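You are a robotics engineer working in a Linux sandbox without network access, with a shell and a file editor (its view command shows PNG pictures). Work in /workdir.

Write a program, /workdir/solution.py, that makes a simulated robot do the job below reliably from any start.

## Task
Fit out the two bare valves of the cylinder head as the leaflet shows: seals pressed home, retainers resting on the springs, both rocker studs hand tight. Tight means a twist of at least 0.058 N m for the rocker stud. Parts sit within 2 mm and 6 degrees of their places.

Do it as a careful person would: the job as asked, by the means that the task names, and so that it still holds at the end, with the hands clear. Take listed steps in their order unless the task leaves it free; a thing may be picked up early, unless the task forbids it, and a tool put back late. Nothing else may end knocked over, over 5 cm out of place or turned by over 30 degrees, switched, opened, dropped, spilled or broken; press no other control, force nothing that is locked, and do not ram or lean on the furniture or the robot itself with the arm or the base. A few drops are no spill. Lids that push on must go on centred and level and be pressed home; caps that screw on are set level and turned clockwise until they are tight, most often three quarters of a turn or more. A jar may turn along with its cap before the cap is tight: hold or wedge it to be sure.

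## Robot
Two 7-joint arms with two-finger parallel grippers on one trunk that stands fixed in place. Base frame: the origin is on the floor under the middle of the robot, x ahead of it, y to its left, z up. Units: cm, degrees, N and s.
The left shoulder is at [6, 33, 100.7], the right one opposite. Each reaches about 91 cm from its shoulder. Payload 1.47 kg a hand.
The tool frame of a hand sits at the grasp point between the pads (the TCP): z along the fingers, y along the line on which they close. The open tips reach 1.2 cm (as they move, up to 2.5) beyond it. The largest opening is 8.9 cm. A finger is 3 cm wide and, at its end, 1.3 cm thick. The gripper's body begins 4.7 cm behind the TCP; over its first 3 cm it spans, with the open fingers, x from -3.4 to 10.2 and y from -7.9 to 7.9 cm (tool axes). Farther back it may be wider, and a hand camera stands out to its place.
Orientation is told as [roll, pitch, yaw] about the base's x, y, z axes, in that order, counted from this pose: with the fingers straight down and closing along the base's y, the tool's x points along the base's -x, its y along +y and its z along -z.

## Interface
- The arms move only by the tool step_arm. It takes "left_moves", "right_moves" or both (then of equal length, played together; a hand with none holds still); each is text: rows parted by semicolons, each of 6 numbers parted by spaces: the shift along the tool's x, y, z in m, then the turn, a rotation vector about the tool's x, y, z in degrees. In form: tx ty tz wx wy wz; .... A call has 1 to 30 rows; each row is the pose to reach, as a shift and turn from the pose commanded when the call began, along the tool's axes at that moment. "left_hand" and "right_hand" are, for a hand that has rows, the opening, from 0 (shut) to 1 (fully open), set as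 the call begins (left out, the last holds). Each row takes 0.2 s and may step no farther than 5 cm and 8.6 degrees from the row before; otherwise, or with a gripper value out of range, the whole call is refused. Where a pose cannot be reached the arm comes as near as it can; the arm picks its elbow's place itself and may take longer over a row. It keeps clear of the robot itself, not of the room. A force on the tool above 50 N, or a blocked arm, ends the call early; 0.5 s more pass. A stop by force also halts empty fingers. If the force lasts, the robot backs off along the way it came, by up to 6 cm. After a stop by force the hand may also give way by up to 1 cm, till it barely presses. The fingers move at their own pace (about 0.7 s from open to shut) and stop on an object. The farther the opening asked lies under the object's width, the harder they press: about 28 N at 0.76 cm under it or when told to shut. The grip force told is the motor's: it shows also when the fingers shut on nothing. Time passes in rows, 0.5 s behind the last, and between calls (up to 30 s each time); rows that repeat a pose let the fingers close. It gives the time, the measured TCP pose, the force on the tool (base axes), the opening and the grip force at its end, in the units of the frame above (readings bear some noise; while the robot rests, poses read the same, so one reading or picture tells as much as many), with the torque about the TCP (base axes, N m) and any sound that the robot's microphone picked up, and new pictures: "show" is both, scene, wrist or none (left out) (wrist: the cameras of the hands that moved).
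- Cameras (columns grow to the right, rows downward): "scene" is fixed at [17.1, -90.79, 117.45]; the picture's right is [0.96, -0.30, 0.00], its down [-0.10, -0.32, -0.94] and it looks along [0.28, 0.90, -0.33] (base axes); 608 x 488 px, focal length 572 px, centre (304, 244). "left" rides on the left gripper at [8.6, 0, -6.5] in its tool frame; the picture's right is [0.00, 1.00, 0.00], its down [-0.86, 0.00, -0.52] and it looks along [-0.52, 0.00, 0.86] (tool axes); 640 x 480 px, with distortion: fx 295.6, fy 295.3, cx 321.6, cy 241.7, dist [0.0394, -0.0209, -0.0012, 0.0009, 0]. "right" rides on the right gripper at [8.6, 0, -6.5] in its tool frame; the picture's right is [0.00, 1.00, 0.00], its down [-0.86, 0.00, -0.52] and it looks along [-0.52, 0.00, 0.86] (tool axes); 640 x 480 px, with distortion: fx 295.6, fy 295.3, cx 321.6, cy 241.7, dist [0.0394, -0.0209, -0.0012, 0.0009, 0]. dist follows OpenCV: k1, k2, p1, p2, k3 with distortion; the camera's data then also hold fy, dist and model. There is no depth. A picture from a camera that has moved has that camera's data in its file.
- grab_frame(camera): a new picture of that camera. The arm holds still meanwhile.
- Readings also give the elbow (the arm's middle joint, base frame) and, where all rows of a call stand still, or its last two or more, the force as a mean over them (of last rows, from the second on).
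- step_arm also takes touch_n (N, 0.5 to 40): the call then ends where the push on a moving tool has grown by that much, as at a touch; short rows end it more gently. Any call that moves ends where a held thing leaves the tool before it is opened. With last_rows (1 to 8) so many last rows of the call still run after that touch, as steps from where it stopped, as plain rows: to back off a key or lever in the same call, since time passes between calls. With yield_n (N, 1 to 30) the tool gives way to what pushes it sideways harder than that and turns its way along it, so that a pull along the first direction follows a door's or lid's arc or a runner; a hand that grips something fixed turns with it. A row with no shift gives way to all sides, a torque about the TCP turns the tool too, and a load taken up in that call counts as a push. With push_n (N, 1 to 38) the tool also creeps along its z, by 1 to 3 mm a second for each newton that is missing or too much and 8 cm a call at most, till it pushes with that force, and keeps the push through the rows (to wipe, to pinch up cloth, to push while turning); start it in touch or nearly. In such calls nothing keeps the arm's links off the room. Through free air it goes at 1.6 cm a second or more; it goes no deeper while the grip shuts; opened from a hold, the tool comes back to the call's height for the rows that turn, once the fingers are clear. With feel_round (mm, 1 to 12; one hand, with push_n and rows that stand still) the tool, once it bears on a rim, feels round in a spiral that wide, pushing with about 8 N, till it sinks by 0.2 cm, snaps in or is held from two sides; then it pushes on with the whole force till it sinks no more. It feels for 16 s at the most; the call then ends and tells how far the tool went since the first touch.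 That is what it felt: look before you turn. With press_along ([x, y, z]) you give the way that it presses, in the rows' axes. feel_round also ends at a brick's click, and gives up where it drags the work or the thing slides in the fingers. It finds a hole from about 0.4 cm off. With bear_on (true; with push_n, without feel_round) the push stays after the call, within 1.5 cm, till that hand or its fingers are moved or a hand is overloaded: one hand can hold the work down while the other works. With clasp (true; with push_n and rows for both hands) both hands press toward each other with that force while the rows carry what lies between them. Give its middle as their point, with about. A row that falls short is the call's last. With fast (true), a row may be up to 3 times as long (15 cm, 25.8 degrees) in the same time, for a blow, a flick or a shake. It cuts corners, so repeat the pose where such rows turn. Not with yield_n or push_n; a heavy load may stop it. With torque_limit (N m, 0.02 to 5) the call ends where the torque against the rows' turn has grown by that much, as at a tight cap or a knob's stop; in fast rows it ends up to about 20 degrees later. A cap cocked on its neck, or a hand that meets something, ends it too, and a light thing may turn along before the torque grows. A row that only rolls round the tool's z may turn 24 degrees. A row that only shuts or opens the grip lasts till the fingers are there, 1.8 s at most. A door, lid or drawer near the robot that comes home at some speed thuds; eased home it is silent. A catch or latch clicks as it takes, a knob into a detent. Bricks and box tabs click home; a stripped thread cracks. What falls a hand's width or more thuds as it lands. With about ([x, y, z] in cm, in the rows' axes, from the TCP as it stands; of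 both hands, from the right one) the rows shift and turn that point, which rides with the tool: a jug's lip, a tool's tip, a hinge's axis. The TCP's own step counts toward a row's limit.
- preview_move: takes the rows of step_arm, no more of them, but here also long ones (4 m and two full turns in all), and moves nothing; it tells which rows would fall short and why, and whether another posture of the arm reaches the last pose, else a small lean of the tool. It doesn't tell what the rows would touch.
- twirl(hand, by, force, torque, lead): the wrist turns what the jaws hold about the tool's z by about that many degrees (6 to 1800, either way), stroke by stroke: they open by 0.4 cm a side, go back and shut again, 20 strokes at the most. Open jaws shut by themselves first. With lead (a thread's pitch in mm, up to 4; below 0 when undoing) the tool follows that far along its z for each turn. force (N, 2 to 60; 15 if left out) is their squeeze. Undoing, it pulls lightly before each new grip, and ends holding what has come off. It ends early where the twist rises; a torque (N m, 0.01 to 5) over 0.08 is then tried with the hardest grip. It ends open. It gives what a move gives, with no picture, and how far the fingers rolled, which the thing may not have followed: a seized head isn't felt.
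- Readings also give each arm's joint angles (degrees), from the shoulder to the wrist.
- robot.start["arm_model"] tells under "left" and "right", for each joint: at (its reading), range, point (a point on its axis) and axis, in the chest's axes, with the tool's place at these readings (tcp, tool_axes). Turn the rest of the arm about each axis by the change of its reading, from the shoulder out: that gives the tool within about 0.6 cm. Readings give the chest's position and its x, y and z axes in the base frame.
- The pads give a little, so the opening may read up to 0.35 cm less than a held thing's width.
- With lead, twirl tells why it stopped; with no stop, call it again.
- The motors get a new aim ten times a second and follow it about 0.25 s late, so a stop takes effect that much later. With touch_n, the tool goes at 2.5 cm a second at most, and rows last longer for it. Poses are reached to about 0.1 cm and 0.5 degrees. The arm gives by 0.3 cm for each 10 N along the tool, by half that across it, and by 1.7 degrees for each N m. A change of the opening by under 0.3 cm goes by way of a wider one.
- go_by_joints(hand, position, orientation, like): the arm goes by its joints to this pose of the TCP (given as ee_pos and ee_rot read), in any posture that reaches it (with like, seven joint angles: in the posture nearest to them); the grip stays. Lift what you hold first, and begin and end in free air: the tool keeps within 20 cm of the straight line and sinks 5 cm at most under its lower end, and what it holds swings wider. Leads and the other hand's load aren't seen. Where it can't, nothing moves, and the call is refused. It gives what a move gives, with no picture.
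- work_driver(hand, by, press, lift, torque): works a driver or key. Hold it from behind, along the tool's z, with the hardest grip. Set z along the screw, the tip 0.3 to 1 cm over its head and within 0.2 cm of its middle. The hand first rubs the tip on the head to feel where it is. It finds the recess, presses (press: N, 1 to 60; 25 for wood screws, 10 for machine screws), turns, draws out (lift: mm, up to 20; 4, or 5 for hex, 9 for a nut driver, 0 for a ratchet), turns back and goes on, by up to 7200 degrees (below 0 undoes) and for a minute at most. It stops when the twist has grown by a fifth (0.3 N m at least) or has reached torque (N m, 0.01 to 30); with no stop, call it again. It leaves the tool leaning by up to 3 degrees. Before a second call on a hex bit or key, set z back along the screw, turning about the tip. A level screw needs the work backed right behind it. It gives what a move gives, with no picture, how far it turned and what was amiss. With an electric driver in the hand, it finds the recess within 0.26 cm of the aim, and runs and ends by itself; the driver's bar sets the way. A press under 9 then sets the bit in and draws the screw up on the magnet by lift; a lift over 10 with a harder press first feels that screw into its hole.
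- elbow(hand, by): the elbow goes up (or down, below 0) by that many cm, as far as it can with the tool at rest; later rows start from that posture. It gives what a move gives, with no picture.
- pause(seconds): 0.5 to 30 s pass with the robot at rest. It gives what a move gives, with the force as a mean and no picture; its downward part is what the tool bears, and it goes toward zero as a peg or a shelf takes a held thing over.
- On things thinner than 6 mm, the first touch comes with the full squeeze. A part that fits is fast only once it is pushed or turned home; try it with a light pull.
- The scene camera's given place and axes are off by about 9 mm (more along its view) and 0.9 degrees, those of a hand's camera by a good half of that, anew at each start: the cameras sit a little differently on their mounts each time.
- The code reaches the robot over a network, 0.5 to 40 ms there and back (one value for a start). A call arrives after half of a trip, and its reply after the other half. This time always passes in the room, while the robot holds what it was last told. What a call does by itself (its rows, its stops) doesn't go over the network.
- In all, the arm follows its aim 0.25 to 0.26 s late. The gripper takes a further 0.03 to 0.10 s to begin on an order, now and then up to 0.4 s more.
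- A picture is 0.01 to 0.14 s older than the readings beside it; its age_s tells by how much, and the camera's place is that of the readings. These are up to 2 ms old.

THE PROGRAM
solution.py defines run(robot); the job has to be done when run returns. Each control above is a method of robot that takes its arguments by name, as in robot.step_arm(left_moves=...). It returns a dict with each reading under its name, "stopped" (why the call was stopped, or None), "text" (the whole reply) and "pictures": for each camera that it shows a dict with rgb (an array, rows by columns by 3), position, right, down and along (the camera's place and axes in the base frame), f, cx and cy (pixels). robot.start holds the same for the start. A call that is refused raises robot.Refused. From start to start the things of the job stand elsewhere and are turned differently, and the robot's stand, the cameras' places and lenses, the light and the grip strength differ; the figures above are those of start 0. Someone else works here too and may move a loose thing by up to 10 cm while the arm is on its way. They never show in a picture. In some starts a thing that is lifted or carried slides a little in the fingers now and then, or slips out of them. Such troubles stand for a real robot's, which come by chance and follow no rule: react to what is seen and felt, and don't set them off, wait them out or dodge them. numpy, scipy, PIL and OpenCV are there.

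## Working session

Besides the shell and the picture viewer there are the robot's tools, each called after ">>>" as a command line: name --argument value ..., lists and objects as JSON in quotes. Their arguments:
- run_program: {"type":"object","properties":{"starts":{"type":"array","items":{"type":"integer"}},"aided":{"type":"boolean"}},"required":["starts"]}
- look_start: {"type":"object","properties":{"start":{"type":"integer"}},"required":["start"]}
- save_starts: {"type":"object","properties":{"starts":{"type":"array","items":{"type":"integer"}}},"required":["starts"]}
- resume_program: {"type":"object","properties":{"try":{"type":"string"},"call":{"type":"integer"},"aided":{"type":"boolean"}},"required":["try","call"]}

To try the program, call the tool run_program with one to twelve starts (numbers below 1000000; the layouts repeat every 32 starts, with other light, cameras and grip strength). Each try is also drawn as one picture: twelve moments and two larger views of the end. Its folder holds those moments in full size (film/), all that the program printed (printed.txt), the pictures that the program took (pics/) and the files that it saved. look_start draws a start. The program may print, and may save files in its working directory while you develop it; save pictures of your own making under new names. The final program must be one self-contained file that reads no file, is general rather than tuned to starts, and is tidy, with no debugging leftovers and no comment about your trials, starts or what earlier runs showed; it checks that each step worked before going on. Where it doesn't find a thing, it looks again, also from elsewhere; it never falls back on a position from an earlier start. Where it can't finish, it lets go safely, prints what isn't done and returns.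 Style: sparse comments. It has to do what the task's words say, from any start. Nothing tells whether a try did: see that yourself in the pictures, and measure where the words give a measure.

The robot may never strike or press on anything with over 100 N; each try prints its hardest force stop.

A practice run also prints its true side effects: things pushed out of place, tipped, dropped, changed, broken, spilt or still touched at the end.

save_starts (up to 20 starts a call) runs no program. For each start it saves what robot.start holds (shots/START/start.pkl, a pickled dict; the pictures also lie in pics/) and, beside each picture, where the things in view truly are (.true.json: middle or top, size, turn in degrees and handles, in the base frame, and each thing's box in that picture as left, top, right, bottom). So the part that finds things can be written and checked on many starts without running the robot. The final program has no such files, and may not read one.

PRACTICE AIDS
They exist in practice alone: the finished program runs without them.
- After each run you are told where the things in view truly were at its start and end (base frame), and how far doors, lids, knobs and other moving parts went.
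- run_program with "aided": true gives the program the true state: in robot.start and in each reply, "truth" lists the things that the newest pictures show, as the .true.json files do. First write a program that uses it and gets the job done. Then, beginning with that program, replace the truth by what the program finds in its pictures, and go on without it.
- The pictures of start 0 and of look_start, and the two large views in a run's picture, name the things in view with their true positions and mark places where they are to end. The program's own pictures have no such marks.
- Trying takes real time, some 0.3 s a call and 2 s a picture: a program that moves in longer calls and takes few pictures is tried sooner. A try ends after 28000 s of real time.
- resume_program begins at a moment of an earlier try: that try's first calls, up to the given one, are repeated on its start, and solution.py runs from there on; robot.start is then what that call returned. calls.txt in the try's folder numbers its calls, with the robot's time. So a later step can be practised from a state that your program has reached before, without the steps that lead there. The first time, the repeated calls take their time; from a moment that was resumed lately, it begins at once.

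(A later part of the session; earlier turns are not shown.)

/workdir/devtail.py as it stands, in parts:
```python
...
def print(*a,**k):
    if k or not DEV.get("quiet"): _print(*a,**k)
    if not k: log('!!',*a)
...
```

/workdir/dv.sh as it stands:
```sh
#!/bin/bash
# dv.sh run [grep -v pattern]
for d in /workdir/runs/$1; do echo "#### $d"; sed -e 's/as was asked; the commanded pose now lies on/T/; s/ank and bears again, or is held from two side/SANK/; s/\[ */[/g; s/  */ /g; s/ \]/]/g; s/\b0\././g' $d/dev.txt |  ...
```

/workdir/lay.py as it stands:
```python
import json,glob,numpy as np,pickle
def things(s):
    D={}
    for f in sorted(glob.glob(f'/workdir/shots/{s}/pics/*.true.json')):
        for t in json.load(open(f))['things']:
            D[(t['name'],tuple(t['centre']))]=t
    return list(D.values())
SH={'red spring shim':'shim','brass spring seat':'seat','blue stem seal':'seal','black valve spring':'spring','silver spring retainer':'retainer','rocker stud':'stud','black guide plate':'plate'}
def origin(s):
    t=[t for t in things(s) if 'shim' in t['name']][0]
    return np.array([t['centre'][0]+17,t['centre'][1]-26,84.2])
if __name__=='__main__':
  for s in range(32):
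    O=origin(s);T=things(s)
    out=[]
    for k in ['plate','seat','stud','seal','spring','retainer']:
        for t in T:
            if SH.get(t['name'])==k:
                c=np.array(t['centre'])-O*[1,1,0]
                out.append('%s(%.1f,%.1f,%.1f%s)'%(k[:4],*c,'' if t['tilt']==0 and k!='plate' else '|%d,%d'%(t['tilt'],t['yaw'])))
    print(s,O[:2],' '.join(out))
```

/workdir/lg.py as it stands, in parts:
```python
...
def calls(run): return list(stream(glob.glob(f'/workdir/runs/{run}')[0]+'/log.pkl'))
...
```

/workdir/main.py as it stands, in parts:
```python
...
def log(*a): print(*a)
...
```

>>> run_program --starts '[256,259,267,268,269,273,275,279]' --aided true

```text
start 256: the program ran to its end; ended at 314 s after 145 calls; force stops 0; side effects: none; picture: runs/032_start256/film.png
truly, at the start (base frame, cm): brass spring seat middle [33.5, 7.2, 76.0], turned 90.0 degrees; black valve spring middle [28.2, 10.6, 75.5], turned -177.0 degrees; silver spring retainer middle [33.5, -18.9, 75.8], turned 90.0 degrees; brass spring seat middle [33.5, 2.6, 76.0], turned 90.0 degrees; black valve spring middle [25.8, -37.6, 75.5], turned -132.0 degrees; silver spring retainer middle [33.0, -25.2, 75.4], turned 93.0 degrees; red spring shim middle [33.5, 12.0, 75.7], turned 90.0 degrees; black guide plate middle [34.3, -36.4, 76.4], turned -95.0 degrees; blue stem seal middle [37.7, 2.0, 73.7], turned -147.0 degrees; rocker stud middle [24.4, 0.4, 75.9], turned 8.0 degrees; blue stem seal middle [29.1, -5.1, 73.7], turned 124.0 degrees; rocker stud middle [25.8, -10.2, 73.8], turned 89.0 degrees; valve gear leaflet middle [78.5, -13.2, 98.3], turned -90.0 degrees; white mailer right inner wall middle [37.5, 41.6, 73.1], turned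 to -0.0 degrees (shut 90.0, open 0.0)
truly, at the end (base frame, cm): brass spring seat middle [50.5, -10.8, 84.6], turned 109.0 degrees; black valve spring middle [28.2, 10.6, 75.5], turned -177.0 degrees; silver spring retainer middle [33.5, -18.9, 75.8], turned 90.0 degrees; brass spring seat middle [50.5, -6.1, 84.7], turned 121.0 degrees; black valve spring middle [25.8, -37.6, 75.5], turned -132.0 degrees; silver spring retainer middle [33.0, -25.2, 75.4], turned 93.0 degrees; black guide plate middle [56.2, -8.4, 87.0], turned -90.0 degrees; blue stem seal middle [37.7, 2.0, 73.7], turned -147.0 degrees; rocker stud middle [55.1, -6.0, 89.3], turned -77.0 degrees; blue stem seal middle [29.1, -5.1, 73.7], turned 124.0 degrees; rocker stud middle [55.1, -10.8, 89.3], turned 48.0 degrees; black cover nut middle [47.5, -73.4, 82.7], turned -90.0 degrees; gold pump cover middle [47.5, -77.9, 81.4], turned -90.0 degrees; black cover nut middle [45.8, -82.3, 82.7], turned -90.0 degrees; yellow nut driver middle [54.5, -62.0, 80.4], turned -90.0 degrees; black cover nut middle [49.3, -82.3, 82.7], turned -90.0 degrees
truly, parts that move: white mailer right inner wall turns from 90 (shut) to 0 (open) degrees: -0 at the start, -0 to -0 on the way, -0 at the end; white mailer left outer wall turns from 90 (shut) to 0 (open) degrees: -0 at the start, -0 to -0 on the way, -0 at the end; white mailer left back ear turns from 90 (shut) to 0 (open) degrees: 0 at the start, 0 to 0 on the way, 0 at the end; white mailer left front ear turns from 90 (shut) to 0 (open) degrees: -0 at the start, -0 to -0 on the way, -0 at the end; white mailer right wall top turns from 90 (shut) to 0 (open) degrees: -0 at the start, -0 to -0 on the way, -0 at the end; white mailer right outer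 wall turns from 90 (shut) to 0 (open) degrees: -0 at the start, -0 to -0 on the way, -0 at the end; white mailer right front ear turns from 90 (shut) to 0 (open) degrees: -0 at the start, -0 to -0 on the way, -0 at the end; white mailer left wall top turns from 90 (shut) to 0 (open) degrees: -0 at the start, -0 to -0 on the way, -0 at the end

start 259: the program ran to its end; ended at 1007 s after 331 calls; force stops 0; side effects: head stud on the floor; picture: runs/032_start259/film.png
truly, at the start (base frame, cm): brass spring seat middle [43.5, 22.2, 76.0], turned 90.0 degrees; black valve spring middle [39.6, 32.8, 75.5], turned 160.0 degrees; silver spring retainer middle [43.5, -3.9, 75.8], turned 90.0 degrees; brass spring seat middle [43.5, 17.6, 76.0], turned 90.0 degrees; black valve spring middle [36.7, 19.1, 75.5], turned -174.0 degrees; silver spring retainer middle [43.5, -8.5, 75.8], turned 90.0 degrees; red spring shim middle [43.5, 27.0, 75.7], turned 90.0 degrees; black guide plate middle [44.3, -22.2, 76.4], turned -90.0 degrees; blue stem seal middle [35.5, 4.5, 73.7], turned 23.0 degrees; rocker stud middle [35.9, 10.7, 73.8], turned 101.0 degrees; blue stem seal middle [34.6, 28.6, 73.7], turned 107.0 degrees; rocker stud middle [50.1, -26.0, 75.9], turned -16.0 degrees; white mailer right inner wall middle [47.5, 56.6, 73.1], turned to -0.0 degrees (shut 90.0, open 0.0); white mailer right wall top middle [47.5, 60.0, 73.1], turned to -0.0 degrees (shut 90.0, open 0.0); green stem seal box middle [62.5, 52.5, 73.9], turned -95.0 degrees
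truly, at the end (base frame, cm): brass spring seat middle [60.5, 4.3, 84.6], turned -162.0 degrees; black valve spring middle [46.5, 32.7, 75.5], turned 160.0 degrees; silver spring retainer middle [43.5, -3.9, 75.8], turned 90.0 degrees; brass spring seat middle [60.5, 8.9, 84.7], turned 59.0 degrees; black valve spring middle [36.7, 19.1, 75.5], turned -174.0 degrees; silver spring retainer middle [43.5, -8.5, 75.8], turned 90.0 degrees; red spring shim middle [60.5, 8.9, 84.3], turned -2.0 degrees; black guide plate middle [66.2, 6.6, 87.0], turned -90.0 degrees; blue stem seal middle [35.5, 4.5, 73.7], turned 23.0 degrees; rocker stud middle [25.6, 10.3, 0.8], turned 139.0 degrees; blue stem seal middle [34.6, 28.6, 73.7], turned 107.0 degrees; rocker stud middle [65.1, 9.0, 89.3], turned -36.0 degrees; black cover nut middle [55.8, -67.3, 82.7], turned -90.0 degrees; black cover nut middle [59.3, -67.3, 82.7], turned -90.0 degrees; black cover nut middle [57.5, -58.4, 82.7], turned -90.0 degrees; gold pump cover middle [57.5, -62.9, 81.4], turned -90.0 degrees
truly, parts that move: white mailer right inner wall turns from 90 (shut) to 0 (open) degrees: -0 at the start, -0 to -0 on the way, -0 at the end; white mailer right wall top turns from 90 (shut) to 0 (open) degrees: -0 at the start, -0 to -0 on the way, -0 at the end; white mailer right front ear turns from 90 (shut) to 0 (open) degrees: -0 at the start, -0 to -0 on the way, -0 at the end; white mailer front wall turns from 90 (shut) to 0 (open) degrees: 0 at the start, 0 to 0 on the way, 0 at the end; white mailer right outer wall turns from 90 (shut) to 0 (open) degrees: -0 at the start, -0 to -0 on the way, -0 at the end
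the shim slipped from the fingers
the seat slipped from the fingers
the fingers missed the seat
the stud slipped from the fingers
the stud is not where it was
no stud is in sight
no stud is in sight
no stud is in sight
the stud is not where it was
not done: fit the right stud

start 267: the program ran to its end; ended at 331 s after 148 calls; force stops 0; side effects: none; picture: runs/032_start267/film.png
truly, at the start (base frame, cm): brass spring seat middle [38.5, 12.2, 76.0], turned 90.0 degrees; black valve spring middle [29.6, -15.6, 75.5], turned 123.0 degrees; silver spring retainer middle [38.5, -13.9, 75.8], turned 89.0 degrees; brass spring seat middle [38.5, 7.6, 76.0], turned 90.0 degrees; black valve spring middle [29.6, -32.5, 75.5], turned -6.0 degrees; silver spring retainer middle [38.5, -18.5, 75.8], turned 90.0 degrees; red spring shim middle [38.5, 17.0, 75.7], turned 90.0 degrees; black guide plate middle [39.6, -31.0, 76.4], turned -69.0 degrees; blue stem seal middle [30.9, 0.2, 73.7], turned 142.0 degrees; rocker stud middle [30.8, 1.7, 73.8], turned 103.0 degrees; blue stem seal middle [28.6, 16.3, 73.7], turned -151.0 degrees; rocker stud middle [42.3, -23.9, 75.9], turned 160.0 degrees
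truly, at the end (base frame, cm): brass spring seat middle [55.5, -5.7, 84.6], turned 116.0 degrees; black valve spring middle [29.6, -15.6, 75.5], turned 123.0 degrees; silver spring retainer middle [38.5, -13.9, 75.8], turned 89.0 degrees; brass spring seat middle [55.5, -1.1, 84.7], turned -107.0 degrees; black valve spring middle [29.6, -32.5, 75.5], turned -6.0 degrees; silver spring retainer middle [38.5, -18.5, 75.8], turned 90.0 degrees; red spring shim middle [55.5, -1.0, 84.3], turned 109.0 degrees; black guide plate middle [61.2, -3.4, 87.0], turned -90.0 degrees; blue stem seal middle [30.8, 0.2, 73.7], turned 143.0 degrees; rocker stud middle [60.1, -5.8, 89.3], turned 140.0 degrees; blue stem seal middle [28.6, 16.3, 73.7], turned -151.0 degrees; rocker stud middle [60.1, -1.0, 89.3], turned 46.0 degrees; black cover nut middle [52.5, -68.4, 82.7], turned -90.0 degrees; black cover nut middle [50.7, -77.3, 82.7], turned -90.0 degrees; gold pump cover middle [52.5, -73.0, 81.4], turned -90.0 degrees; black cover nut middle [54.2, -77.3, 82.7], turned -90.0 degrees
truly, parts that move: white mailer front wall turns from 90 (shut) to 0 (open) degrees: 0 at the start, 0 to 0 on the way, 0 at the end; white mailer back wall turns from 90 (shut) to 0 (open) degrees: -0 at the start, -0 to -0 on the way, -0 at the end; white mailer right front ear turns from 90 (shut) to 0 (open) degrees: -0 at the start, -0 to -0 on the way, -0 at the end; white mailer right inner wall turns from 90 (shut) to 0 (open) degrees: -0 at the start, -0 to -0 on the way, -0 at the end; white mailer left front ear turns from 90 (shut) to 0 (open) degrees: -0 at the start, -0 to -0 on the way, -0 at the end; white mailer left outer wall turns from 90 (shut) to 0 (open) degrees: -0 at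 the start, -0 to -0 on the way, -0 at the end

start 268: the program ran to its end; ended at 519 s after 207 calls; force stops 0; side effects: none; picture: runs/032_start268/film.png
truly, at the start (base frame, cm): brass spring seat middle [38.5, 22.2, 76.0], turned 90.0 degrees; black valve spring middle [31.3, 26.5, 75.5], turned 57.0 degrees; silver spring retainer middle [38.5, -3.9, 75.8], turned 90.0 degrees; brass spring seat middle [38.5, 11.8, 75.5], turned 112.0 degrees; black valve spring middle [31.9, 7.2, 75.5], turned 49.0 degrees; silver spring retainer middle [37.9, -10.4, 75.1], turned 88.0 degrees; red spring shim middle [38.5, 27.0, 75.7], turned 90.0 degrees; black guide plate middle [39.3, -22.2, 76.4], turned -90.0 degrees; blue stem seal middle [46.1, 0.2, 73.7], turned 123.0 degrees; rocker stud middle [45.4, 2.0, 73.8], turned 89.0 degrees; blue stem seal middle [44.1, -17.2, 73.7], turned -87.0 degrees; rocker stud middle [39.3, -30.4, 75.9], turned 138.0 degrees; valve gear leaflet middle [82.6, 0.3, 98.3], turned -90.0 degrees
truly, at the end (base frame, cm): brass spring seat middle [55.5, 9.0, 84.7], turned 120.0 degrees; black valve spring middle [31.3, 26.5, 75.5], turned 57.0 degrees; silver spring retainer middle [38.5, -3.9, 75.8], turned 90.0 degrees; brass spring seat middle [55.5, 4.2, 84.6], turned 135.0 degrees; black valve spring middle [31.9, 7.2, 75.5], turned 49.0 degrees; silver spring retainer middle [37.9, -10.4, 75.1], turned 88.0 degrees; red spring shim middle [55.5, 9.0, 84.3], turned 123.0 degrees; black guide plate middle [61.2, 6.5, 87.0], turned -90.0 degrees; blue stem seal middle [46.1, 0.2, 73.7], turned 122.0 degrees; rocker stud middle [60.1, 4.2, 89.3], turned 78.0 degrees; blue stem seal middle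 [44.1, -17.2, 73.7], turned -87.0 degrees; rocker stud middle [60.1, 9.0, 89.3], turned 67.0 degrees; black cover nut middle [50.7, -67.3, 82.7], turned -90.0 degrees; black cover nut middle [54.2, -67.3, 82.7], turned -90.0 degrees; gold pump cover middle [52.5, -63.0, 81.4], turned -90.0 degrees; black cover nut middle [52.5, -58.4, 82.7], turned -90.0 degrees
truly, parts that move: white mailer right front ear turns from 90 (shut) to 0 (open) degrees: -0 at the start, -0 to -0 on the way, -0 at the end; white mailer right outer wall turns from 90 (shut) to 0 (open) degrees: -0 at the start, -0 to -0 on the way, -0 at the end; white mailer right wall top turns from 90 (shut) to 0 (open) degrees: -0 at the start, -0 to -0 on the way, -0 at the end; white mailer front wall turns from 90 (shut) to 0 (open) degrees: 0 at the start, 0 to 0 on the way, 0 at the end; white mailer right inner wall turns from 90 (shut) to 0 (open) degrees: -0 at the start, -0 to -0 on the way, -0 at the end
the seat slipped from the fingers

start 269: the program ran to its end; ended at 344 s after 155 calls; force stops 0; side effects: none; picture: runs/032_start269/film.png
truly, at the start (base frame, cm): brass spring seat middle [48.5, 12.2, 76.0], turned 90.0 degrees; black valve spring middle [41.6, -2.3, 75.5], turned -120.0 degrees; silver spring retainer middle [48.5, -13.9, 75.8], turned 90.0 degrees; brass spring seat middle [48.5, 7.6, 76.0], turned 90.0 degrees; black valve spring middle [41.9, 3.2, 75.5], turned 68.0 degrees; silver spring retainer middle [48.5, -18.5, 75.8], turned 90.0 degrees; red spring shim middle [48.5, 17.0, 75.7], turned 90.0 degrees; black guide plate middle [49.3, -32.4, 76.4], turned -80.0 degrees; blue stem seal middle [47.0, -6.9, 75.3], turned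 -179.0 degrees; rocker stud middle [40.6, -17.0, 75.9], turned 44.0 degrees; blue stem seal middle [53.5, -4.2, 73.7], turned -174.0 degrees; rocker stud middle [55.3, -8.3, 73.8], turned 103.0 degrees
truly, at the end (base frame, cm): brass spring seat middle [65.5, -5.8, 84.6], turned 120.0 degrees; black valve spring middle [41.6, -2.3, 75.5], turned -120.0 degrees; silver spring retainer middle [48.5, -13.9, 75.8], turned 90.0 degrees; brass spring seat middle [65.5, -1.0, 84.7], turned 120.0 degrees; black valve spring middle [41.9, 3.2, 75.5], turned 68.0 degrees; silver spring retainer middle [48.5, -18.5, 75.8], turned 90.0 degrees; black guide plate middle [71.2, -3.4, 87.0], turned -89.0 degrees; blue stem seal middle [47.0, -6.9, 75.3], turned -179.0 degrees; rocker stud middle [70.1, -1.0, 89.3], turned -26.0 degrees; blue stem seal middle [53.5, -4.2, 73.7], turned -174.0 degrees; rocker stud middle [70.1, -5.8, 89.3], turned -159.0 degrees; white mailer front wall middle [44.2, 65.0, 73.1], turned to 0.0 degrees (shut 90.0, open 0.0); white mailer right front ear middle [44.3, 54.8, 73.1], turned to -0.0 degrees (shut 90.0, open 0.0); gold pump cover middle [62.5, -72.9, 81.4], turned -90.0 degrees; white mailer middle [52.5, 65.0, 73.1], turned -90.0 degrees; blue gear housing middle [62.5, -72.9, 79.2], turned -90.0 degrees
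truly, parts that move: white mailer front wall turns from 90 (shut) to 0 (open) degrees: 0 at the start, 0 to 0 on the way, 0 at the end; white mailer right front ear turns from 90 (shut) to 0 (open) degrees: -0 at the start, -0 to -0 on the way, -0 at the end; white mailer left outer wall turns from 90 (shut) to 0 (open) degrees: -0 at the start, -0 to -0 on the way, -0 at the end; white mailer right inner wall turns from 90 (shut) to 0 (open) degrees: -0 at the start, -0 to -0 on the way, -0 at the end; white mailer back wall turns from 90 (shut) to 0 (open) degrees: -0 at the start, -0 to -0 on the way, -0 at the end; white mailer left back ear turns from 90 (shut) to 0 (open) degrees: 0 at the start, 0 to 0 on the way, 0 at the end; white mailer right wall top turns from 90 (shut) to 0 (open) degrees: -0 at the start, -0 to -0 on the way, -0 at the end

start 273: the program ran to its end; ended at 510 s after 203 calls; force stops 0; side effects: none; picture: runs/032_start273/film.png
truly, at the start (base frame, cm): brass spring seat middle [38.5, 12.2, 76.0], turned 90.0 degrees; black valve spring middle [31.3, -22.5, 75.5], turned -89.0 degrees; silver spring retainer middle [38.3, -11.8, 75.1], turned 95.0 degrees; brass spring seat middle [38.5, 7.6, 76.0], turned 90.0 degrees; black valve spring middle [31.2, -0.1, 75.5], turned 19.0 degrees; silver spring retainer middle [38.9, -22.4, 75.1], turned 89.0 degrees; red spring shim middle [38.5, 17.0, 75.7], turned 90.0 degrees; black guide plate middle [39.3, -32.2, 76.4], turned -90.0 degrees; blue stem seal middle [36.9, 26.5, 73.7], turned -71.0 degrees; rocker stud middle [45.2, -3.5, 73.8], turned -81.0 degrees; blue stem seal middle [41.6, 23.6, 73.7], turned -130.0 degrees; rocker stud middle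 [45.0, -18.9, 75.9], turned -117.0 degrees
truly, at the end (base frame, cm): brass spring seat middle [55.5, -5.8, 84.6], turned 59.0 degrees; black valve spring middle [31.3, -22.5, 75.5], turned -89.0 degrees; silver spring retainer middle [38.3, -11.8, 75.1], turned 95.0 degrees; brass spring seat middle [55.5, -1.1, 84.7], turned 71.0 degrees; black valve spring middle [31.2, -0.1, 75.5], turned 19.0 degrees; silver spring retainer middle [38.9, -22.4, 75.1], turned 89.0 degrees; black guide plate middle [61.2, -3.4, 87.0], turned -90.0 degrees; blue stem seal middle [36.9, 26.5, 73.7], turned -71.0 degrees; rocker stud middle [60.1, -5.8, 89.3], turned -13.0 degrees; blue stem seal middle [41.6, 23.6, 73.7], turned -130.0 degrees; rocker stud middle [60.1, -1.0, 89.3], turned -166.0 degrees; black cover nut middle [52.5, -68.4, 82.7], turned -90.0 degrees; black cover nut middle [50.7, -77.3, 82.7], turned -90.0 degrees; gold pump cover middle [52.5, -73.0, 81.4], turned -90.0 degrees; black cover nut middle [54.2, -77.3, 82.7], turned -90.0 degrees; blue gear housing middle [52.5, -73.0, 79.2], turned -90.0 degrees
truly, parts that move: white mailer front wall turns from 90 (shut) to 0 (open) degrees: 0 at the start, 0 to 0 on the way, 0 at the end; white mailer left front ear turns from 90 (shut) to 0 (open) degrees: -0 at the start, -0 to -0 on the way, -0 at the end; white mailer left outer wall turns from 90 (shut) to 0 (open) degrees: -0 at the start, -0 to -0 on the way, -0 at the end; white mailer right inner wall turns from 90 (shut) to 0 (open) degrees: -0 at the start, -0 to -0 on the way, -0 at the end; white mailer right wall top turns from 90 (shut) to 0 (open) degrees: -0 at the start, -0 to -0 on the way, -0 at the end; white mailer right outer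 wall turns from 90 (shut) to 0 (open) degrees: -0 at the start, -0 to -0 on the way, -0 at the end
the guide plate slipped from the fingers
the seat slipped from the fingers

start 275: the program ran to its end; ended at 349 s after 153 calls; force stops 0; side effects: none; picture: runs/032_start275/film.png
truly, at the start (base frame, cm): brass spring seat middle [53.5, 12.2, 76.0], turned 90.0 degrees; black valve spring middle [59.5, 18.3, 75.5], turned -99.0 degrees; silver spring retainer middle [53.5, -13.9, 75.8], turned 90.0 degrees; brass spring seat middle [53.5, 7.6, 76.0], turned 90.0 degrees; black valve spring middle [45.5, -23.5, 75.5], turned -61.0 degrees; silver spring retainer middle [53.5, -23.7, 75.1], turned 88.0 degrees; red spring shim middle [53.5, 17.0, 75.7], turned 90.0 degrees; black guide plate middle [54.4, -32.8, 76.4], turned -90.0 degrees; blue stem seal middle [44.9, -0.4, 73.7], turned 5.0 degrees; rocker stud middle [46.1, -4.0, 73.8], turned 88.0 degrees; blue stem seal middle [49.3, -15.4, 73.7], turned 147.0 degrees; rocker stud middle [57.9, 0.2, 75.9], turned 107.0 degrees
truly, at the end (base frame, cm): brass spring seat middle [70.5, -5.7, 84.6], turned 133.0 degrees; black valve spring middle [59.5, 18.3, 75.5], turned -99.0 degrees; silver spring retainer middle [53.5, -13.9, 75.8], turned 90.0 degrees; brass spring seat middle [70.5, -1.0, 84.7], turned 82.0 degrees; black valve spring middle [45.5, -23.5, 75.5], turned -61.0 degrees; silver spring retainer middle [53.5, -23.7, 75.1], turned 88.0 degrees; black guide plate middle [76.2, -3.4, 87.0], turned -90.0 degrees; blue stem seal middle [44.9, -0.4, 73.7], turned 5.0 degrees; rocker stud middle [75.1, -5.8, 89.3], turned -7.0 degrees; blue stem seal middle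 [49.3, -15.4, 73.7], turned 147.0 degrees; rocker stud middle [75.1, -1.0, 89.3], turned 136.0 degrees; white mailer front wall middle [49.2, 65.0, 73.1], turned to 0.0 degrees (shut 90.0, open 0.0); white mailer left front ear middle [49.3, 75.3, 73.1], turned to -0.0 degrees (shut 90.0, open 0.0); white mailer right front ear middle [49.3, 54.8, 73.1], turned to -0.0 degrees (shut 90.0, open 0.0); white mailer middle [57.5, 65.0, 73.1], turned -90.0 degrees; white mailer left outer wall middle [57.5, 76.5, 73.1], turned to -0.0 degrees (shut 90.0, open 0.0)
truly, parts that move: white mailer front wall turns from 90 (shut) to 0 (open) degrees: 0 at the start, 0 to 0 on the way, 0 at the end; white mailer left front ear turns from 90 (shut) to 0 (open) degrees: -0 at the start, -0 to -0 on the way, -0 at the end; white mailer right front ear turns from 90 (shut) to 0 (open) degrees: -0 at the start, -0 to -0 on the way, -0 at the end; white mailer right inner wall turns from 90 (shut) to 0 (open) degrees: -0 at the start, -0 to -0 on the way, -0 at the end; white mailer right wall top turns from 90 (shut) to 0 (open) degrees: -0 at the start, -0 to -0 on the way, -0 at the end; white mailer right outer wall turns from 90 (shut) to 0 (open) degrees: -0 at the start, -0 to -0 on the way, -0 at the end; white mailer left outer wall turns from 90 (shut) to 0 (open) degrees: -0 at the start, -0 to -0 on the way, -0 at the end

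start 279: the program ran to its end; ended at 264 s after 130 calls; force stops 0; side effects: none; picture: runs/032_start279/film.png
truly, at the start (base frame, cm): brass spring seat middle [48.5, 27.2, 76.0], turned 90.0 degrees; black valve spring middle [39.3, 8.1, 75.5], turned 69.0 degrees; silver spring retainer middle [48.5, 1.1, 75.8], turned 90.0 degrees; brass spring seat middle [48.5, 22.6, 76.0], turned 90.0 degrees; black valve spring middle [42.6, -10.2, 75.5], turned -156.0 degrees; silver spring retainer middle [48.5, -3.5, 75.8], turned 90.0 degrees; red spring shim middle [48.5, 32.0, 75.7], turned 90.0 degrees; black guide plate middle [49.2, -16.7, 76.4], turned -80.0 degrees; blue stem seal middle [52.3, 7.8, 73.9], turned -89.0 degrees; rocker stud middle [41.5, 13.2, 73.8], turned 79.0 degrees; blue stem seal middle [38.6, 21.7, 73.7], turned 136.0 degrees; rocker stud middle [41.3, -20.6, 75.9], turned 12.0 degrees; white mailer right inner wall middle [52.5, 61.6, 73.1], turned to -0.0 degrees (shut 90.0, open 0.0); white mailer right wall top middle [52.5, 65.0, 73.1], turned to -0.0 degrees (shut 90.0, open 0.0); white mailer right front ear middle [44.3, 69.8, 73.1], turned to -0.0 degrees (shut 90.0, open 0.0); white mailer right outer wall middle [52.5, 68.5, 73.1], turned to -0.0 degrees (shut 90.0, open 0.0)
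truly, at the end (base frame, cm): brass spring seat middle [65.5, 9.2, 84.6], turned 60.0 degrees; black valve spring middle [39.3, 8.1, 75.5], turned 69.0 degrees; silver spring retainer middle [48.5, 1.1, 75.8], turned 90.0 degrees; brass spring seat middle [65.5, 13.9, 84.7], turned 61.0 degrees; black valve spring middle [42.6, -10.2, 75.5], turned -156.0 degrees; silver spring retainer middle [48.5, -3.5, 75.8], turned 90.0 degrees; red spring shim middle [65.5, 13.9, 84.3], turned 111.0 degrees; black guide plate middle [71.3, 11.6, 87.0], turned -90.0 degrees; blue stem seal middle [52.3, 7.8, 73.9], turned -89.0 degrees; rocker stud middle [70.1, 9.2, 89.3], turned 176.0 degrees; blue stem seal middle [38.6, 21.7, 73.7], turned 136.0 degrees; rocker stud middle [70.1, 14.0, 89.3], turned 132.0 degrees; black cover nut middle [60.8, -62.3, 82.7], turned -90.0 degrees; white mailer right front ear middle [44.3, 69.8, 73.1], turned to -0.0 degrees (shut 90.0, open 0.0); black cover nut middle [64.3, -62.3, 82.7], turned -90.0 degrees; gold pump cover middle [62.5, -57.9, 81.4], turned -90.0 degrees
truly, parts that move: white mailer right inner wall turns from 90 (shut) to 0 (open) degrees: -0 at the start, -0 to -0 on the way, -0 at the end; white mailer right wall top turns from 90 (shut) to 0 (open) degrees: -0 at the start, -0 to -0 on the way, -0 at the end; white mailer right front ear turns from 90 (shut) to 0 (open) degrees: -0 at the start, -0 to -0 on the way, -0 at the end; white mailer right outer wall turns from 90 (shut) to 0 (open) degrees: -0 at the start, -0 to -0 on the way, -0 at the end; white mailer front wall turns from 90 (shut) to 0 (open) degrees: 0 at the start, 0 to 0 on the way, 0 at the end
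```

```bash
cd /workdir; ./dv.sh '032_*' 'hex|stroke|placed' | awk '/^####/{print;f=0} /plan == stud.* b[3-9][0-9]|plan == stud.* b1[0-9][0-9]/{f=1} f' | grep -v "^ *[0-9]* *[0-9]* low" | cut -c1-150 | head -120
```

```text
#### /workdir/runs/032_start256
105 224 plan == stud [-24.6 3.8 -10.4] left b58 e4.0/.3 c9.5(2.3,3.7,3.2) t38 gap1.3 way2 REST [-24. . -8.]
111 251 pick stud h5 s0.83 d [-.08 .05 -.01] at [-21.79 3.76 -10.03] l97.0 ERR [.01 .03 .01] l96
114 256 pick off [-.04 .06 .08] False
115 257 grip .96/.86 28.0 [.0, -.1, 3.5]
121 270 held stud h2 s0.96 d [-.04 .01 -.01] at [-2.387e+01 -1.000e-02 -9.160e+00] l0.6 ERR [.03 .01 -.04] l0
123 273 put down [-.07 .04 .04] T [. .09 .08] l1
125 277 plan == stud [-24.1 . -8.3] left b0 e4.1/.0 c1.2(.0,.8,.3) t0 gap1.3 way2 
127 282 pick stud h1 s0.82 d [.05 .07 -.] at [-24.01 .11 -11.2] l0.1 ERR [-.01 -.1 .02] l0
131 288 pick off [.11 .05 -.01] False
132 289 grip .96/.86 27.8 [.5, -.8, -.3]
135 294 held stud h3 s0.72 d [-.03 -.06 .01] at [4.68 3.23 3.58] l0.5 ERR [-.03 .05 .01] l0
145 314 end real 365 cpu 46
#### /workdir/runs/032_start259
208 537 plan == stud [-24.5 9.7 -10.4] right b58 e3.6/.2 c9.0(2.2,3.5,3.3) t37 gap1.3 way2 REST [-24. -4. -8.]
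210 550 pick stud h3 s0.78 d [-.11 .03 -.01] at [-21.75 9.76 -10.05] l96.6 ERR [-.06 .02 .02] l96
213 554 pick off [-.01 -.06 .] False
214 555 grip .94/.86 20.9 [.6, -.1, .2]
215 557 !! the stud slipped from the fingers
233 601 survey [3, 4, 14, 11, 2, 4, 2, 2, 11, 9, 3, 1] [60.53 1. 84.15] seal1.06 seal1.05 ring1.02 ring0.95 iner0.54 iner0.53 stud0.50
233 601 plan == stud [3.2 -31.9 -8.4] right b18 e4.5/.2 c1.6(.3,.4,.6) t15 gap1.3 way2 
238 640 pick stud h0 s0.05 d [-.27 -.12 .] at [4.18 -32.85 -10.95] l30.9 ERR [-1.64 -39.97 -13.54] l0
238 640 !! the stud is not where it was
255 684 survey [3, 6, 12, 14, 5, 8, 4, 5, 14, 15, 5, 7] [60.53 1. 84.14] seal1.06 seal1.05 ring1.00 ring0.95 iner0.55 iner0.47
255 684 !! no stud is in sight
273 754 survey [6, 3, 15, 11, 5, 2, 7, 6, 16, 15, 5, 4] [60.53 1. 84.13] seal1.04 seal1.01 ring0.97 ring0.93 iner0.49 iner0.45
273 754 !! no stud is in sight
291 824 survey [4, 4, 13, 15, 4, 5, 2, 4, 11, 15, 2, 3] [60.53 1. 84.14] seal1.05 seal1.04 ring0.99 ring0.97 iner0.52 iner0.49
291 824 !! no stud is in sight
307 892 survey [2, 2, 11, 10, 3, 1, 3, 4, 14, 11, 2, 4] [60.53 1. 84.14] seal1.05 seal1.04 ring1.02 ring1.00 iner0.52 iner0.52 stud0.52
307 892 plan == stud [2.9 -31.5 -8.3] right b6 e4.5/-.1 c1.1(.1,.1,.9) t5 gap1.3 way2 
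309 928 pick stud h0 s0.07 d [.15 -.39 .] at [3.01 -31.94 -11.18] l0.5 ERR [-1.58 -39.92 -13.36] l0
309 928 !! the stud is not where it was
328 969 survey [7, 5, 13, 12, 5, 3, 4, 5, 14, 15, 4, 7] [60.53 1. 84.14] seal1.05 seal1.05 ring1.02 ring0.95 iner0.53 iner0.47
331 1007 !! not done: fit the right stud
331 1007 end real 1416 cpu 719
#### /workdir/runs/032_start267
113 261 plan == stud [-24.6 10.6 -10.4] left b58 e4.1/.5 c12.1(4.8,4.4,2.5) t38 gap1.3 way2 REST [-24. -16. -8.]
117 277 pick stud h2 s0.70 d [-.04 .06 .] at [-21.75 10.84 -10.01] l96.9 ERR [.05 -. .04] l96
120 282 pick off [-.01 -.05 -.02] False
121 283 grip .98/.86 27.8 [.0, .0, .4]
125 290 held stud h1 s1.08 d [-.05 -.01 .03] at [-24.09 -15.97 -9.29] l0.8 ERR [.05 .04 .04] l1
127 293 put down [.03 -.05 .09] T [.01 -.11 .08] l1
129 297 plan == stud [-24. -16.1 -8.3] left b6 e4.5/.1 c1.1(.1,.5,.5) t6 gap1.3 way2 
132 304 pick stud h2 s0.76 d [-.02 .03 .] at [-24. -16.02 -11.2] l0.2 ERR [-.1 -.03 .03] l0
134 308 pick off [.1 -.02 -.1] False
135 309 grip .96/.86 28.1 [1.5, -.3, 1.1]
138 314 held stud h6 s0.60 d [.01 .07 -.01] at [4.74 3.2 3.76] l0.2 ERR [.02 .01 -.01] l0
148 331 end real 380 cpu 48
#### /workdir/runs/032_start268
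121 258 plan == stud [-10.2 .9 -10.3] right b122 e3.0/-.3 c16.8(2.1,2.7,.5) t28 gap1.3 way5 REST [-24. 16. -10.]
124 293 pick stud h2 s0.83 d [-.02 .05 -.] at [-13.11 1.01 -10.04] l95.7 ERR [-.1 -.01 .07] l96
126 298 pick off [.03 -.01 -.05] False
127 299 grip 1.97/1.84 27.9 [.1, .3, .4]
131 309 held stud h0 s0.50 d [-.03 -.03 -.02] at [-22.07 13.98 -7.97] l96.3 ERR [-.03 -.07 .01] l93
133 312 put down [.06 -.05 .04] T [. .1 .16] l93
135 316 plan == stud [-23.9 15.9 -10.4] right b58 e1.4/.0 c10.5(2.0,3.5,5.0) t38 gap1.3 way2 REST [-24. 16. -8.]
136 316 right hand would fall short: row 9, 10, 11, 12, 13, 14, 15 (row 9: the arm would meet the other arm; short by 1.4 cm and 9.0 degrees; no clear
137 316 plan == stud [-23.9 15.9 -10.4] right b58 e1.4/.0 c10.5(2.0,3.5,5.0) t38 gap1.3 way2 REST [-16. 39. -8.]
138 316 right hand would fall short: row 9, 10, 11, 12, 13, 14, 15 (row 9: the arm would meet the other arm; short by 1.9 cm and 9.0 degrees; another 
139 316 plan == stud [-23.9 15.9 -10.4] right b58 e1.4/.0 c12.4(2.0,3.5,6.9) t38 gap1.3 way2 REST [-24. 16. -8.]
140 316 right hand would fall short: row 9, 10, 11, 12, 13, 14 (row 9: the arm would meet the other arm; short by 1.4 cm and 9.0 degrees; another post
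141 316 plan == stud [-23.9 15.9 -10.4] right b52 e1.2/.6 c12.7(5.7,3.8,3.2) t44 gap1.3 way2 REST [-16. 39. -8.]
142 316 right hand would fall short: row 5, 6, 7, 8, 9, 10 (row 5: the arm would meet the other arm; short by .0 cm and 12.0 degrees; another posture 
143 316 right hand would fall short: row 5, 6, 7, 8 (row 5: the arm would meet the other arm; short by .0 cm and 12.0 degrees; no clear posture reache
143 316 plan == stud [-23.9 15.9 -10.4] right b114 e5.0/.0 c12.2(.8,1.0,.4) t18 gap1.3 way2 REST [-24. 16. -10.]
145 371 pick stud h0 s0.62 d [.33 .42 -.] at [-21.47 14.39 -10.05] l96.1 ERR [.09 -.13 .04] l96
149 376 pick off [.04 -.03 .01] False
150 377 grip .94/.86 28.0 [.5, .3, .1]
153 381 held stud h0 s0.69 d [-.04 -.03 .01] at [-21.22 16.01 -7.99] l96.0 ERR [.07 -.02 .1] l96
155 384 put down [.03 -.14 -.05] T [-.1 -. -.05] l96
157 388 plan == stud [-24. 15.9 -10.4] right b58 e4.0/.3 c9.0(2.3,3.6,3.1) t38 gap1.3 way2 REST [-24. 16. -8.]
158 388 right hand would fall short: row 5, 6, 7, 8, 9 (row 5: the arm would meet the robot's body; short by .1 cm and 21.0 degrees; another posture o
159 388 right hand would fall short: row 5, 6, 7, 8 (row 5: the arm would meet the robot's body; short by .1 cm and 21.0 degrees; no clear posture rea
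159 388 plan == stud [-24. 15.9 -10.4] right b105 e4.5/.2 c11.6(.9,.8,.4) t8 gap1.3 way2 REST [-24. 16. -10.]
161 428 pick stud h0 s0.60 d [-.01 .1 -.] at [-21.08 16.02 -10.04] l96.3 ERR [.12 -.04 .04] l96
165 434 pick off [-.1 .1 .09] False
166 434 grip .97/.86 27.9 [.0, .2, .3]
169 438 held stud h0 s0.62 d [.02 -.06 -.02] at [-21.97 18.08 -8.18] l96.1 ERR [.07 .02 .] l96
171 442 put down [.06 -.01 -.1] T [-. . -.04] l97
173 445 plan == stud [-23.9 16. -10.4] left b58 e3.6/.2 c8.4(2.2,3.0,3.0) t38 gap1.3 way2 REST [-24. -18. -8.]
177 470 pick stud h1 s0.80 d [-.3 .06 -.01] at [-22.21 18.14 -10.05] l96.1 ERR [-.14 -.15 .04] l96
180 475 pick off [-.08 .03 -.04] False
181 476 grip .96/.86 27.8 [-.9, .5, .5]
184 482 held stud h0 s0.94 d [-.05 .01 .] at [-24.04 -18.01 -9.15] l0.3 ERR [-.04 .01 .18] l0
186 485 put down [.1 -.03 .24] T [.1 -.02 .08] l1
188 488 plan == stud [-23.9 -18. -8.3] left b0 e4.5/.0 c0.5(.0,.4,.0) t0 gap1.3 way2 
190 491 pick stud h3 s0.82 d [.01 .08 -.] at [-23.89 -17.96 -11.2] l0.1 ERR [.01 .04 .02] l0
192 495 pick off [.02 .05 -.08] False
193 496 grip .96/.86 27.8 [.0, .0, .4]
196 501 held stud h3 s0.74 d [-.02 -.01 -.01] at [4.59 3.35 3.53] l0.0 ERR [-.01 .05 .05] l0
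207 519 end real 714 cpu 248
#### /workdir/runs/032_start269
100 206 plan == stud [-10.2 .7 -10.3] left b114 e2.1/.3 c11.6(1.5,2.1,.3) t18 gap1.3 way5 REST [-24. 22. -10.]
107 251 pick stud h1 s0.88 d [-.01 .1 .] at [-13.17 .69 -10.09] l94.9 ERR [-.06 .1 .07] l96
109 256 pick off [.05 .03 .1] False
110 257 grip 2.00/1.84 27.0 [1.0, -.1, 1.2]
113 262 held stud h1 s0.59 d [.01 .07 .01] at [-26.05 20. -7.91] l97.5 ERR [-.09 -.06 .11] l98
115 265 put down [-.01 .03 .03] T [.1 .09 -.07] l96
117 270 plan == stud [-24. 22. -10.4] left b58 e3.6/.2 c6.1(2.2,1.5,2.4) t38 gap1.3 way2 REST [-24. -16. -8.]
120 280 pick stud h0 s0.76 d [.18 .01 -.01] at [-25.93 20.03 -10.04] l96.5 ERR [.07 -.06 .03] l96
123 285 pick off [-.01 .05 .02] False
124 286 grip .95/.86 27.5 [.4, .2, .3]
128 294 held stud h1 s0.86 d [-.01 -.03 -.04] at [-23.98 -16.03 -9.21] l0.6 ERR [.04 -.01 .02] l0
128 294 SLID .92 [-.04 -.16 -.51] 0
130 298 put down [-.04 .07 -.42] T [-.01 .2 .08] l0
132 302 plan == stud [-24. -15.9 -8.3] right b6 e4.5/-.1 c1.2(.1,.0,.8) t6 gap1.3 way2 
138 315 pick stud h3 s0.84 d [.03 .08 -.] at [-24. -15.86 -11.2] l0.1 ERR [-. -.05 .02] l0
140 319 pick off [-.05 -. -.03] False
141 320 grip .96/.86 27.3 [.6, .3, -.4]
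145 326 held stud h6 s0.79 d [.04 -.01 -.01] at [4.56 3.23 3.65] l0.3 ERR [-.05 -.07 -.02] l0
155 344 end real 402 cpu 73
#### /workdir/runs/032_start273
159 391 plan == stud [-10.3 5.5 -10.3] left b114 e2.6/.1 c12.7(1.7,1.9,.4) t18 gap1.3 way5 REST [-24. 18. -10.]
161 426 pick stud h3 s0.85 d [-.01 .04 .] at [-13.22 5.66 -10.07] l95.1 ERR [-.01 .06 .07] l96
164 431 pick off [-.09 -.03 .07] False
165 432 grip 2.02/1.84 27.4 [.4, .2, .4]
168 438 held stud h0 s0.75 d [.05 -.02 -.01] at [-26.11 15.83 -8.18] l96.4 ERR [.03 -. -.] l97
170 441 put down [.07 -.05 -.04] T [.09 .01 -.05] l96
172 445 plan == stud [-23.9 18. -10.4] left b52 e3.2/-.6 c9.8(5.0,2.9,2.0) t44 gap1.3 way2 REST [-16. 39. -8.]
```

```bash
cd /workdir && cat lg.py | head -30; cat > t45.py <<'EOF'
import pickle,sys,glob,numpy as np
def load(p):
    with open(p,'rb') as f:
        try:
            while True: yield pickle.load(f)
        except EOFError: pass
for d in sorted(glob.glob('runs/'+sys.argv[1])):
    L={n:(name,kw,r) for n,name,kw,r in load(d+'/log.pkl')}
    for l in open(d+'/dev.txt'):
        if 'slipped' in l:
            n=int(l.split()[0]);name,kw,r=L[n];side='left' if 'left_moves' in kw else 'right'
            g=max(m for m in L if m<n and L[m][1].get(side+'_hand')==0)
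            print(d[5:],l.split('the ')[1].split(' slipped')[0],'dt %.1f'%(r['t']-L[g][2]['t']),'rise %.1f'%(r[side+'_ee_pos'][2]-L[g][2][side+'_ee_pos'][2]),'gap',r[side+'_finger_gap'],(r['stopped'] or '')[:70],r.get('heard'))
EOF
python3 t45.py '03[12]*'; python3 t45.py '02[6-8]*'
```

```text
import pickle,glob
def stream(path):
    with open(path,'rb') as f:
        while True:
            try: yield pickle.load(f)
            except EOFError: return
def calls(run): return list(stream(glob.glob(f'/workdir/runs/{run}')[0]+'/log.pkl'))
def fits(run):
    for d in sorted(glob.glob(f'/workdir/runs/{run}/fits.pkl')):
        for r in stream(d): yield (d.split('/')[-2],)+r
031_start224 stud dt 3.2 rise 12.5 gap 0.0 stopped in row 8 (left hand): the held thing left the tool; the comman None
031_start224 stud dt 2.8 rise 6.2 gap 0.01  None
031_start236 guide plate dt 2.3 rise 5.9 gap 0.0  None
031_start236 guide plate dt 2.2 rise 6.1 gap 0.03  None
031_start236 guide plate dt 2.9 rise 6.1 gap 0.02  None
031_start236 guide plate dt 2.2 rise 6.0 gap 0.0  None
031_start236 guide plate dt 2.6 rise 5.7 gap 0.0  None
031_start236 guide plate dt 2.2 rise 6.1 gap 0.01  None
031_start255 seat dt 3.3 rise 16.7 gap 0.0 stopped in row 6 (right hand): the held thing left the tool; the comma None
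031_start255 spring dt 2.6 rise 5.9 gap 0.05  None
031_start255 retainer dt 3.0 rise 17.2 gap 0.03  None
031_start255 retainer dt 9.8 rise 13.9 gap 0.0 stopped in row 5 (left hand): the held thing left the tool; the comman thud
032_start259 shim dt 10.7 rise 10.3 gap 2.01 stopped in row 4 (left hand): the force on the tool changed by as much None
032_start259 seat dt 3.5 rise 16.5 gap 0.0 stopped in row 7 (left hand): the held thing left the tool; the comman None
032_start259 stud dt 1.5 rise 6.1 gap 0.0  None
032_start268 seat dt 1.4 rise 6.1 gap 0.03  None
032_start273 guide plate dt 2.8 rise 5.8 gap 0.0  None
032_start273 seat dt 2.7 rise 5.8 gap 0.0  None
026_start42 retainer dt 5.9 rise 6.0 gap 0.0 stopped in row 12 (left hand): the held thing left the tool; the comma None
026_start42 retainer dt 2.8 rise 6.2 gap 0.0  None
026_start5 seal dt 3.6 rise 2.5 gap 0.0  None
027_start122 stud dt 2.6 rise 5.8 gap 0.03  None
027_start122 spring dt 3.4 rise 19.8 gap 0.02 stopped in row 9 (right hand): the held thing left the tool; the comma None
027_start138 seat dt 2.7 rise 5.8 gap 0.0  None
027_start152 guide plate dt 2.0 rise 6.1 gap 0.0 stopped in row 4 (left hand): the held thing left the tool; the comman None
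027_start152 spring dt 1.3 rise 6.1 gap 0.01  None
028_start143 spring dt 2.8 rise 6.2 gap 0.0  None
028_start151 retainer dt 1.1 rise 6.1 gap 1.92  None
028_start158 retainer dt 3.0 rise 6.2 gap 0.02  None
```

```bash
cd /workdir && cat > t46.py <<'EOF'
from lg import *
import sys,numpy as np
from lay import origin
s=int(sys.argv[1].split('start')[1]);o=origin(s%32)
for n,name,kw,r in calls(sys.argv[1]):
    if int(sys.argv[2])<=n<=int(sys.argv[3]) and 't' in r:
        side='left' if 'left_moves' in kw else 'right'
        print(n,r['t'],np.round(r[side+'_ee_pos']-o,1),r[side+'_ee_rot'],r[side+'_finger_gap'],r[side+'_force'],r.get('heard'),[(np.round(t['centre']-o,1).tolist(),t['tilt']) for t in r.get('truth',[]) if sys.argv[4] in t['name']])
EOF
python3 t46.py 032_start259 210 219 stud; ls runs/032_start259/film
```

```text
210 549.6 [-26.8   9.6  -2.4] [-0.5, -37.8, 1.3] 2.14 [0.9, 0.1, 0.4] None [([-24.6, 9.7, -10.4], 96), ([4.6, 8.0, 5.1], 0)]
211 552.4 [-26.8   9.7  -7.2] [-0.7, -38.6, 1.2] 2.14 [0.1, 0.4, -0.8] None [([-24.6, 9.7, -10.4], 96), ([4.6, 8.0, 5.1], 0)]
212 553.8 [-26.9   9.9  -8.3] [-0.6, -38.5, 0.9] 2.14 [-0.8, -1.2, 0.0] None [([-24.6, 9.7, -10.4], 96), ([4.6, 8.0, 5.1], 0)]
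213 554.5 [-26.9   9.7  -8.2] [-1.0, -38.7, 1.3] 2.14 [-0.6, -0.8, 0.0] None [([-24.6, 9.7, -10.4], 96), ([4.6, 8.0, 5.1], 0)]
214 555.4 [-26.9   9.7  -8.2] [-1.0, -38.7, 1.3] 0.94 [0.6, -0.1, 0.2] None [([-24.6, 9.7, -10.4], 96), ([4.6, 8.0, 5.1], 0)]
215 556.9 [-26.9  10.   -2.2] [-0.8, -38.6, 1.3] 0.0 [0.3, -0.4, 0.1] None [([-42.5, 8.9, -64.5], 101), ([4.6, 8.0, 5.1], 0)]
216 557.8 [-26.8   9.9  -1.8] [-0.8, -38.6, 1.3] 0.0 [-0.5, -0.2, 0.3] thud, thud [([-35.0, 9.3, -83.4], 97), ([4.6, 8.0, 5.1], 0)]
217 561.0 [-26.6   9.7   4.9] [-0.8, -38.6, 1.3] 0.0 [0.5, -0.1, -0.3] None [([-34.9, 9.3, -83.4], 96), ([4.6, 8.0, 5.1], 0)]
218 564.4 [-22.7   3.2   4.9] [0.0, 11.9, -90.3] 8.86 [-0.7, -0.6, -0.4] None [([-34.9, 9.3, -83.4], 96), ([4.6, 8.0, 5.1], 0)]
219 566.4 [-22.8 -17.8   5. ] [-0.1, 12.1, -89.6] 8.86 [-0.1, 0.2, 0.7] None [([-34.9, 9.3, -83.4], 96), ([4.6, 8.0, 5.1], 0)]
00_0s.png
01_25s.png
02_77s.png
03_100s.png
04_131s.png
05_213s.png
06_266s.png
07_409s.png
08_509s.png
09_633s.png
10_922s.png
11_1007s.png
```

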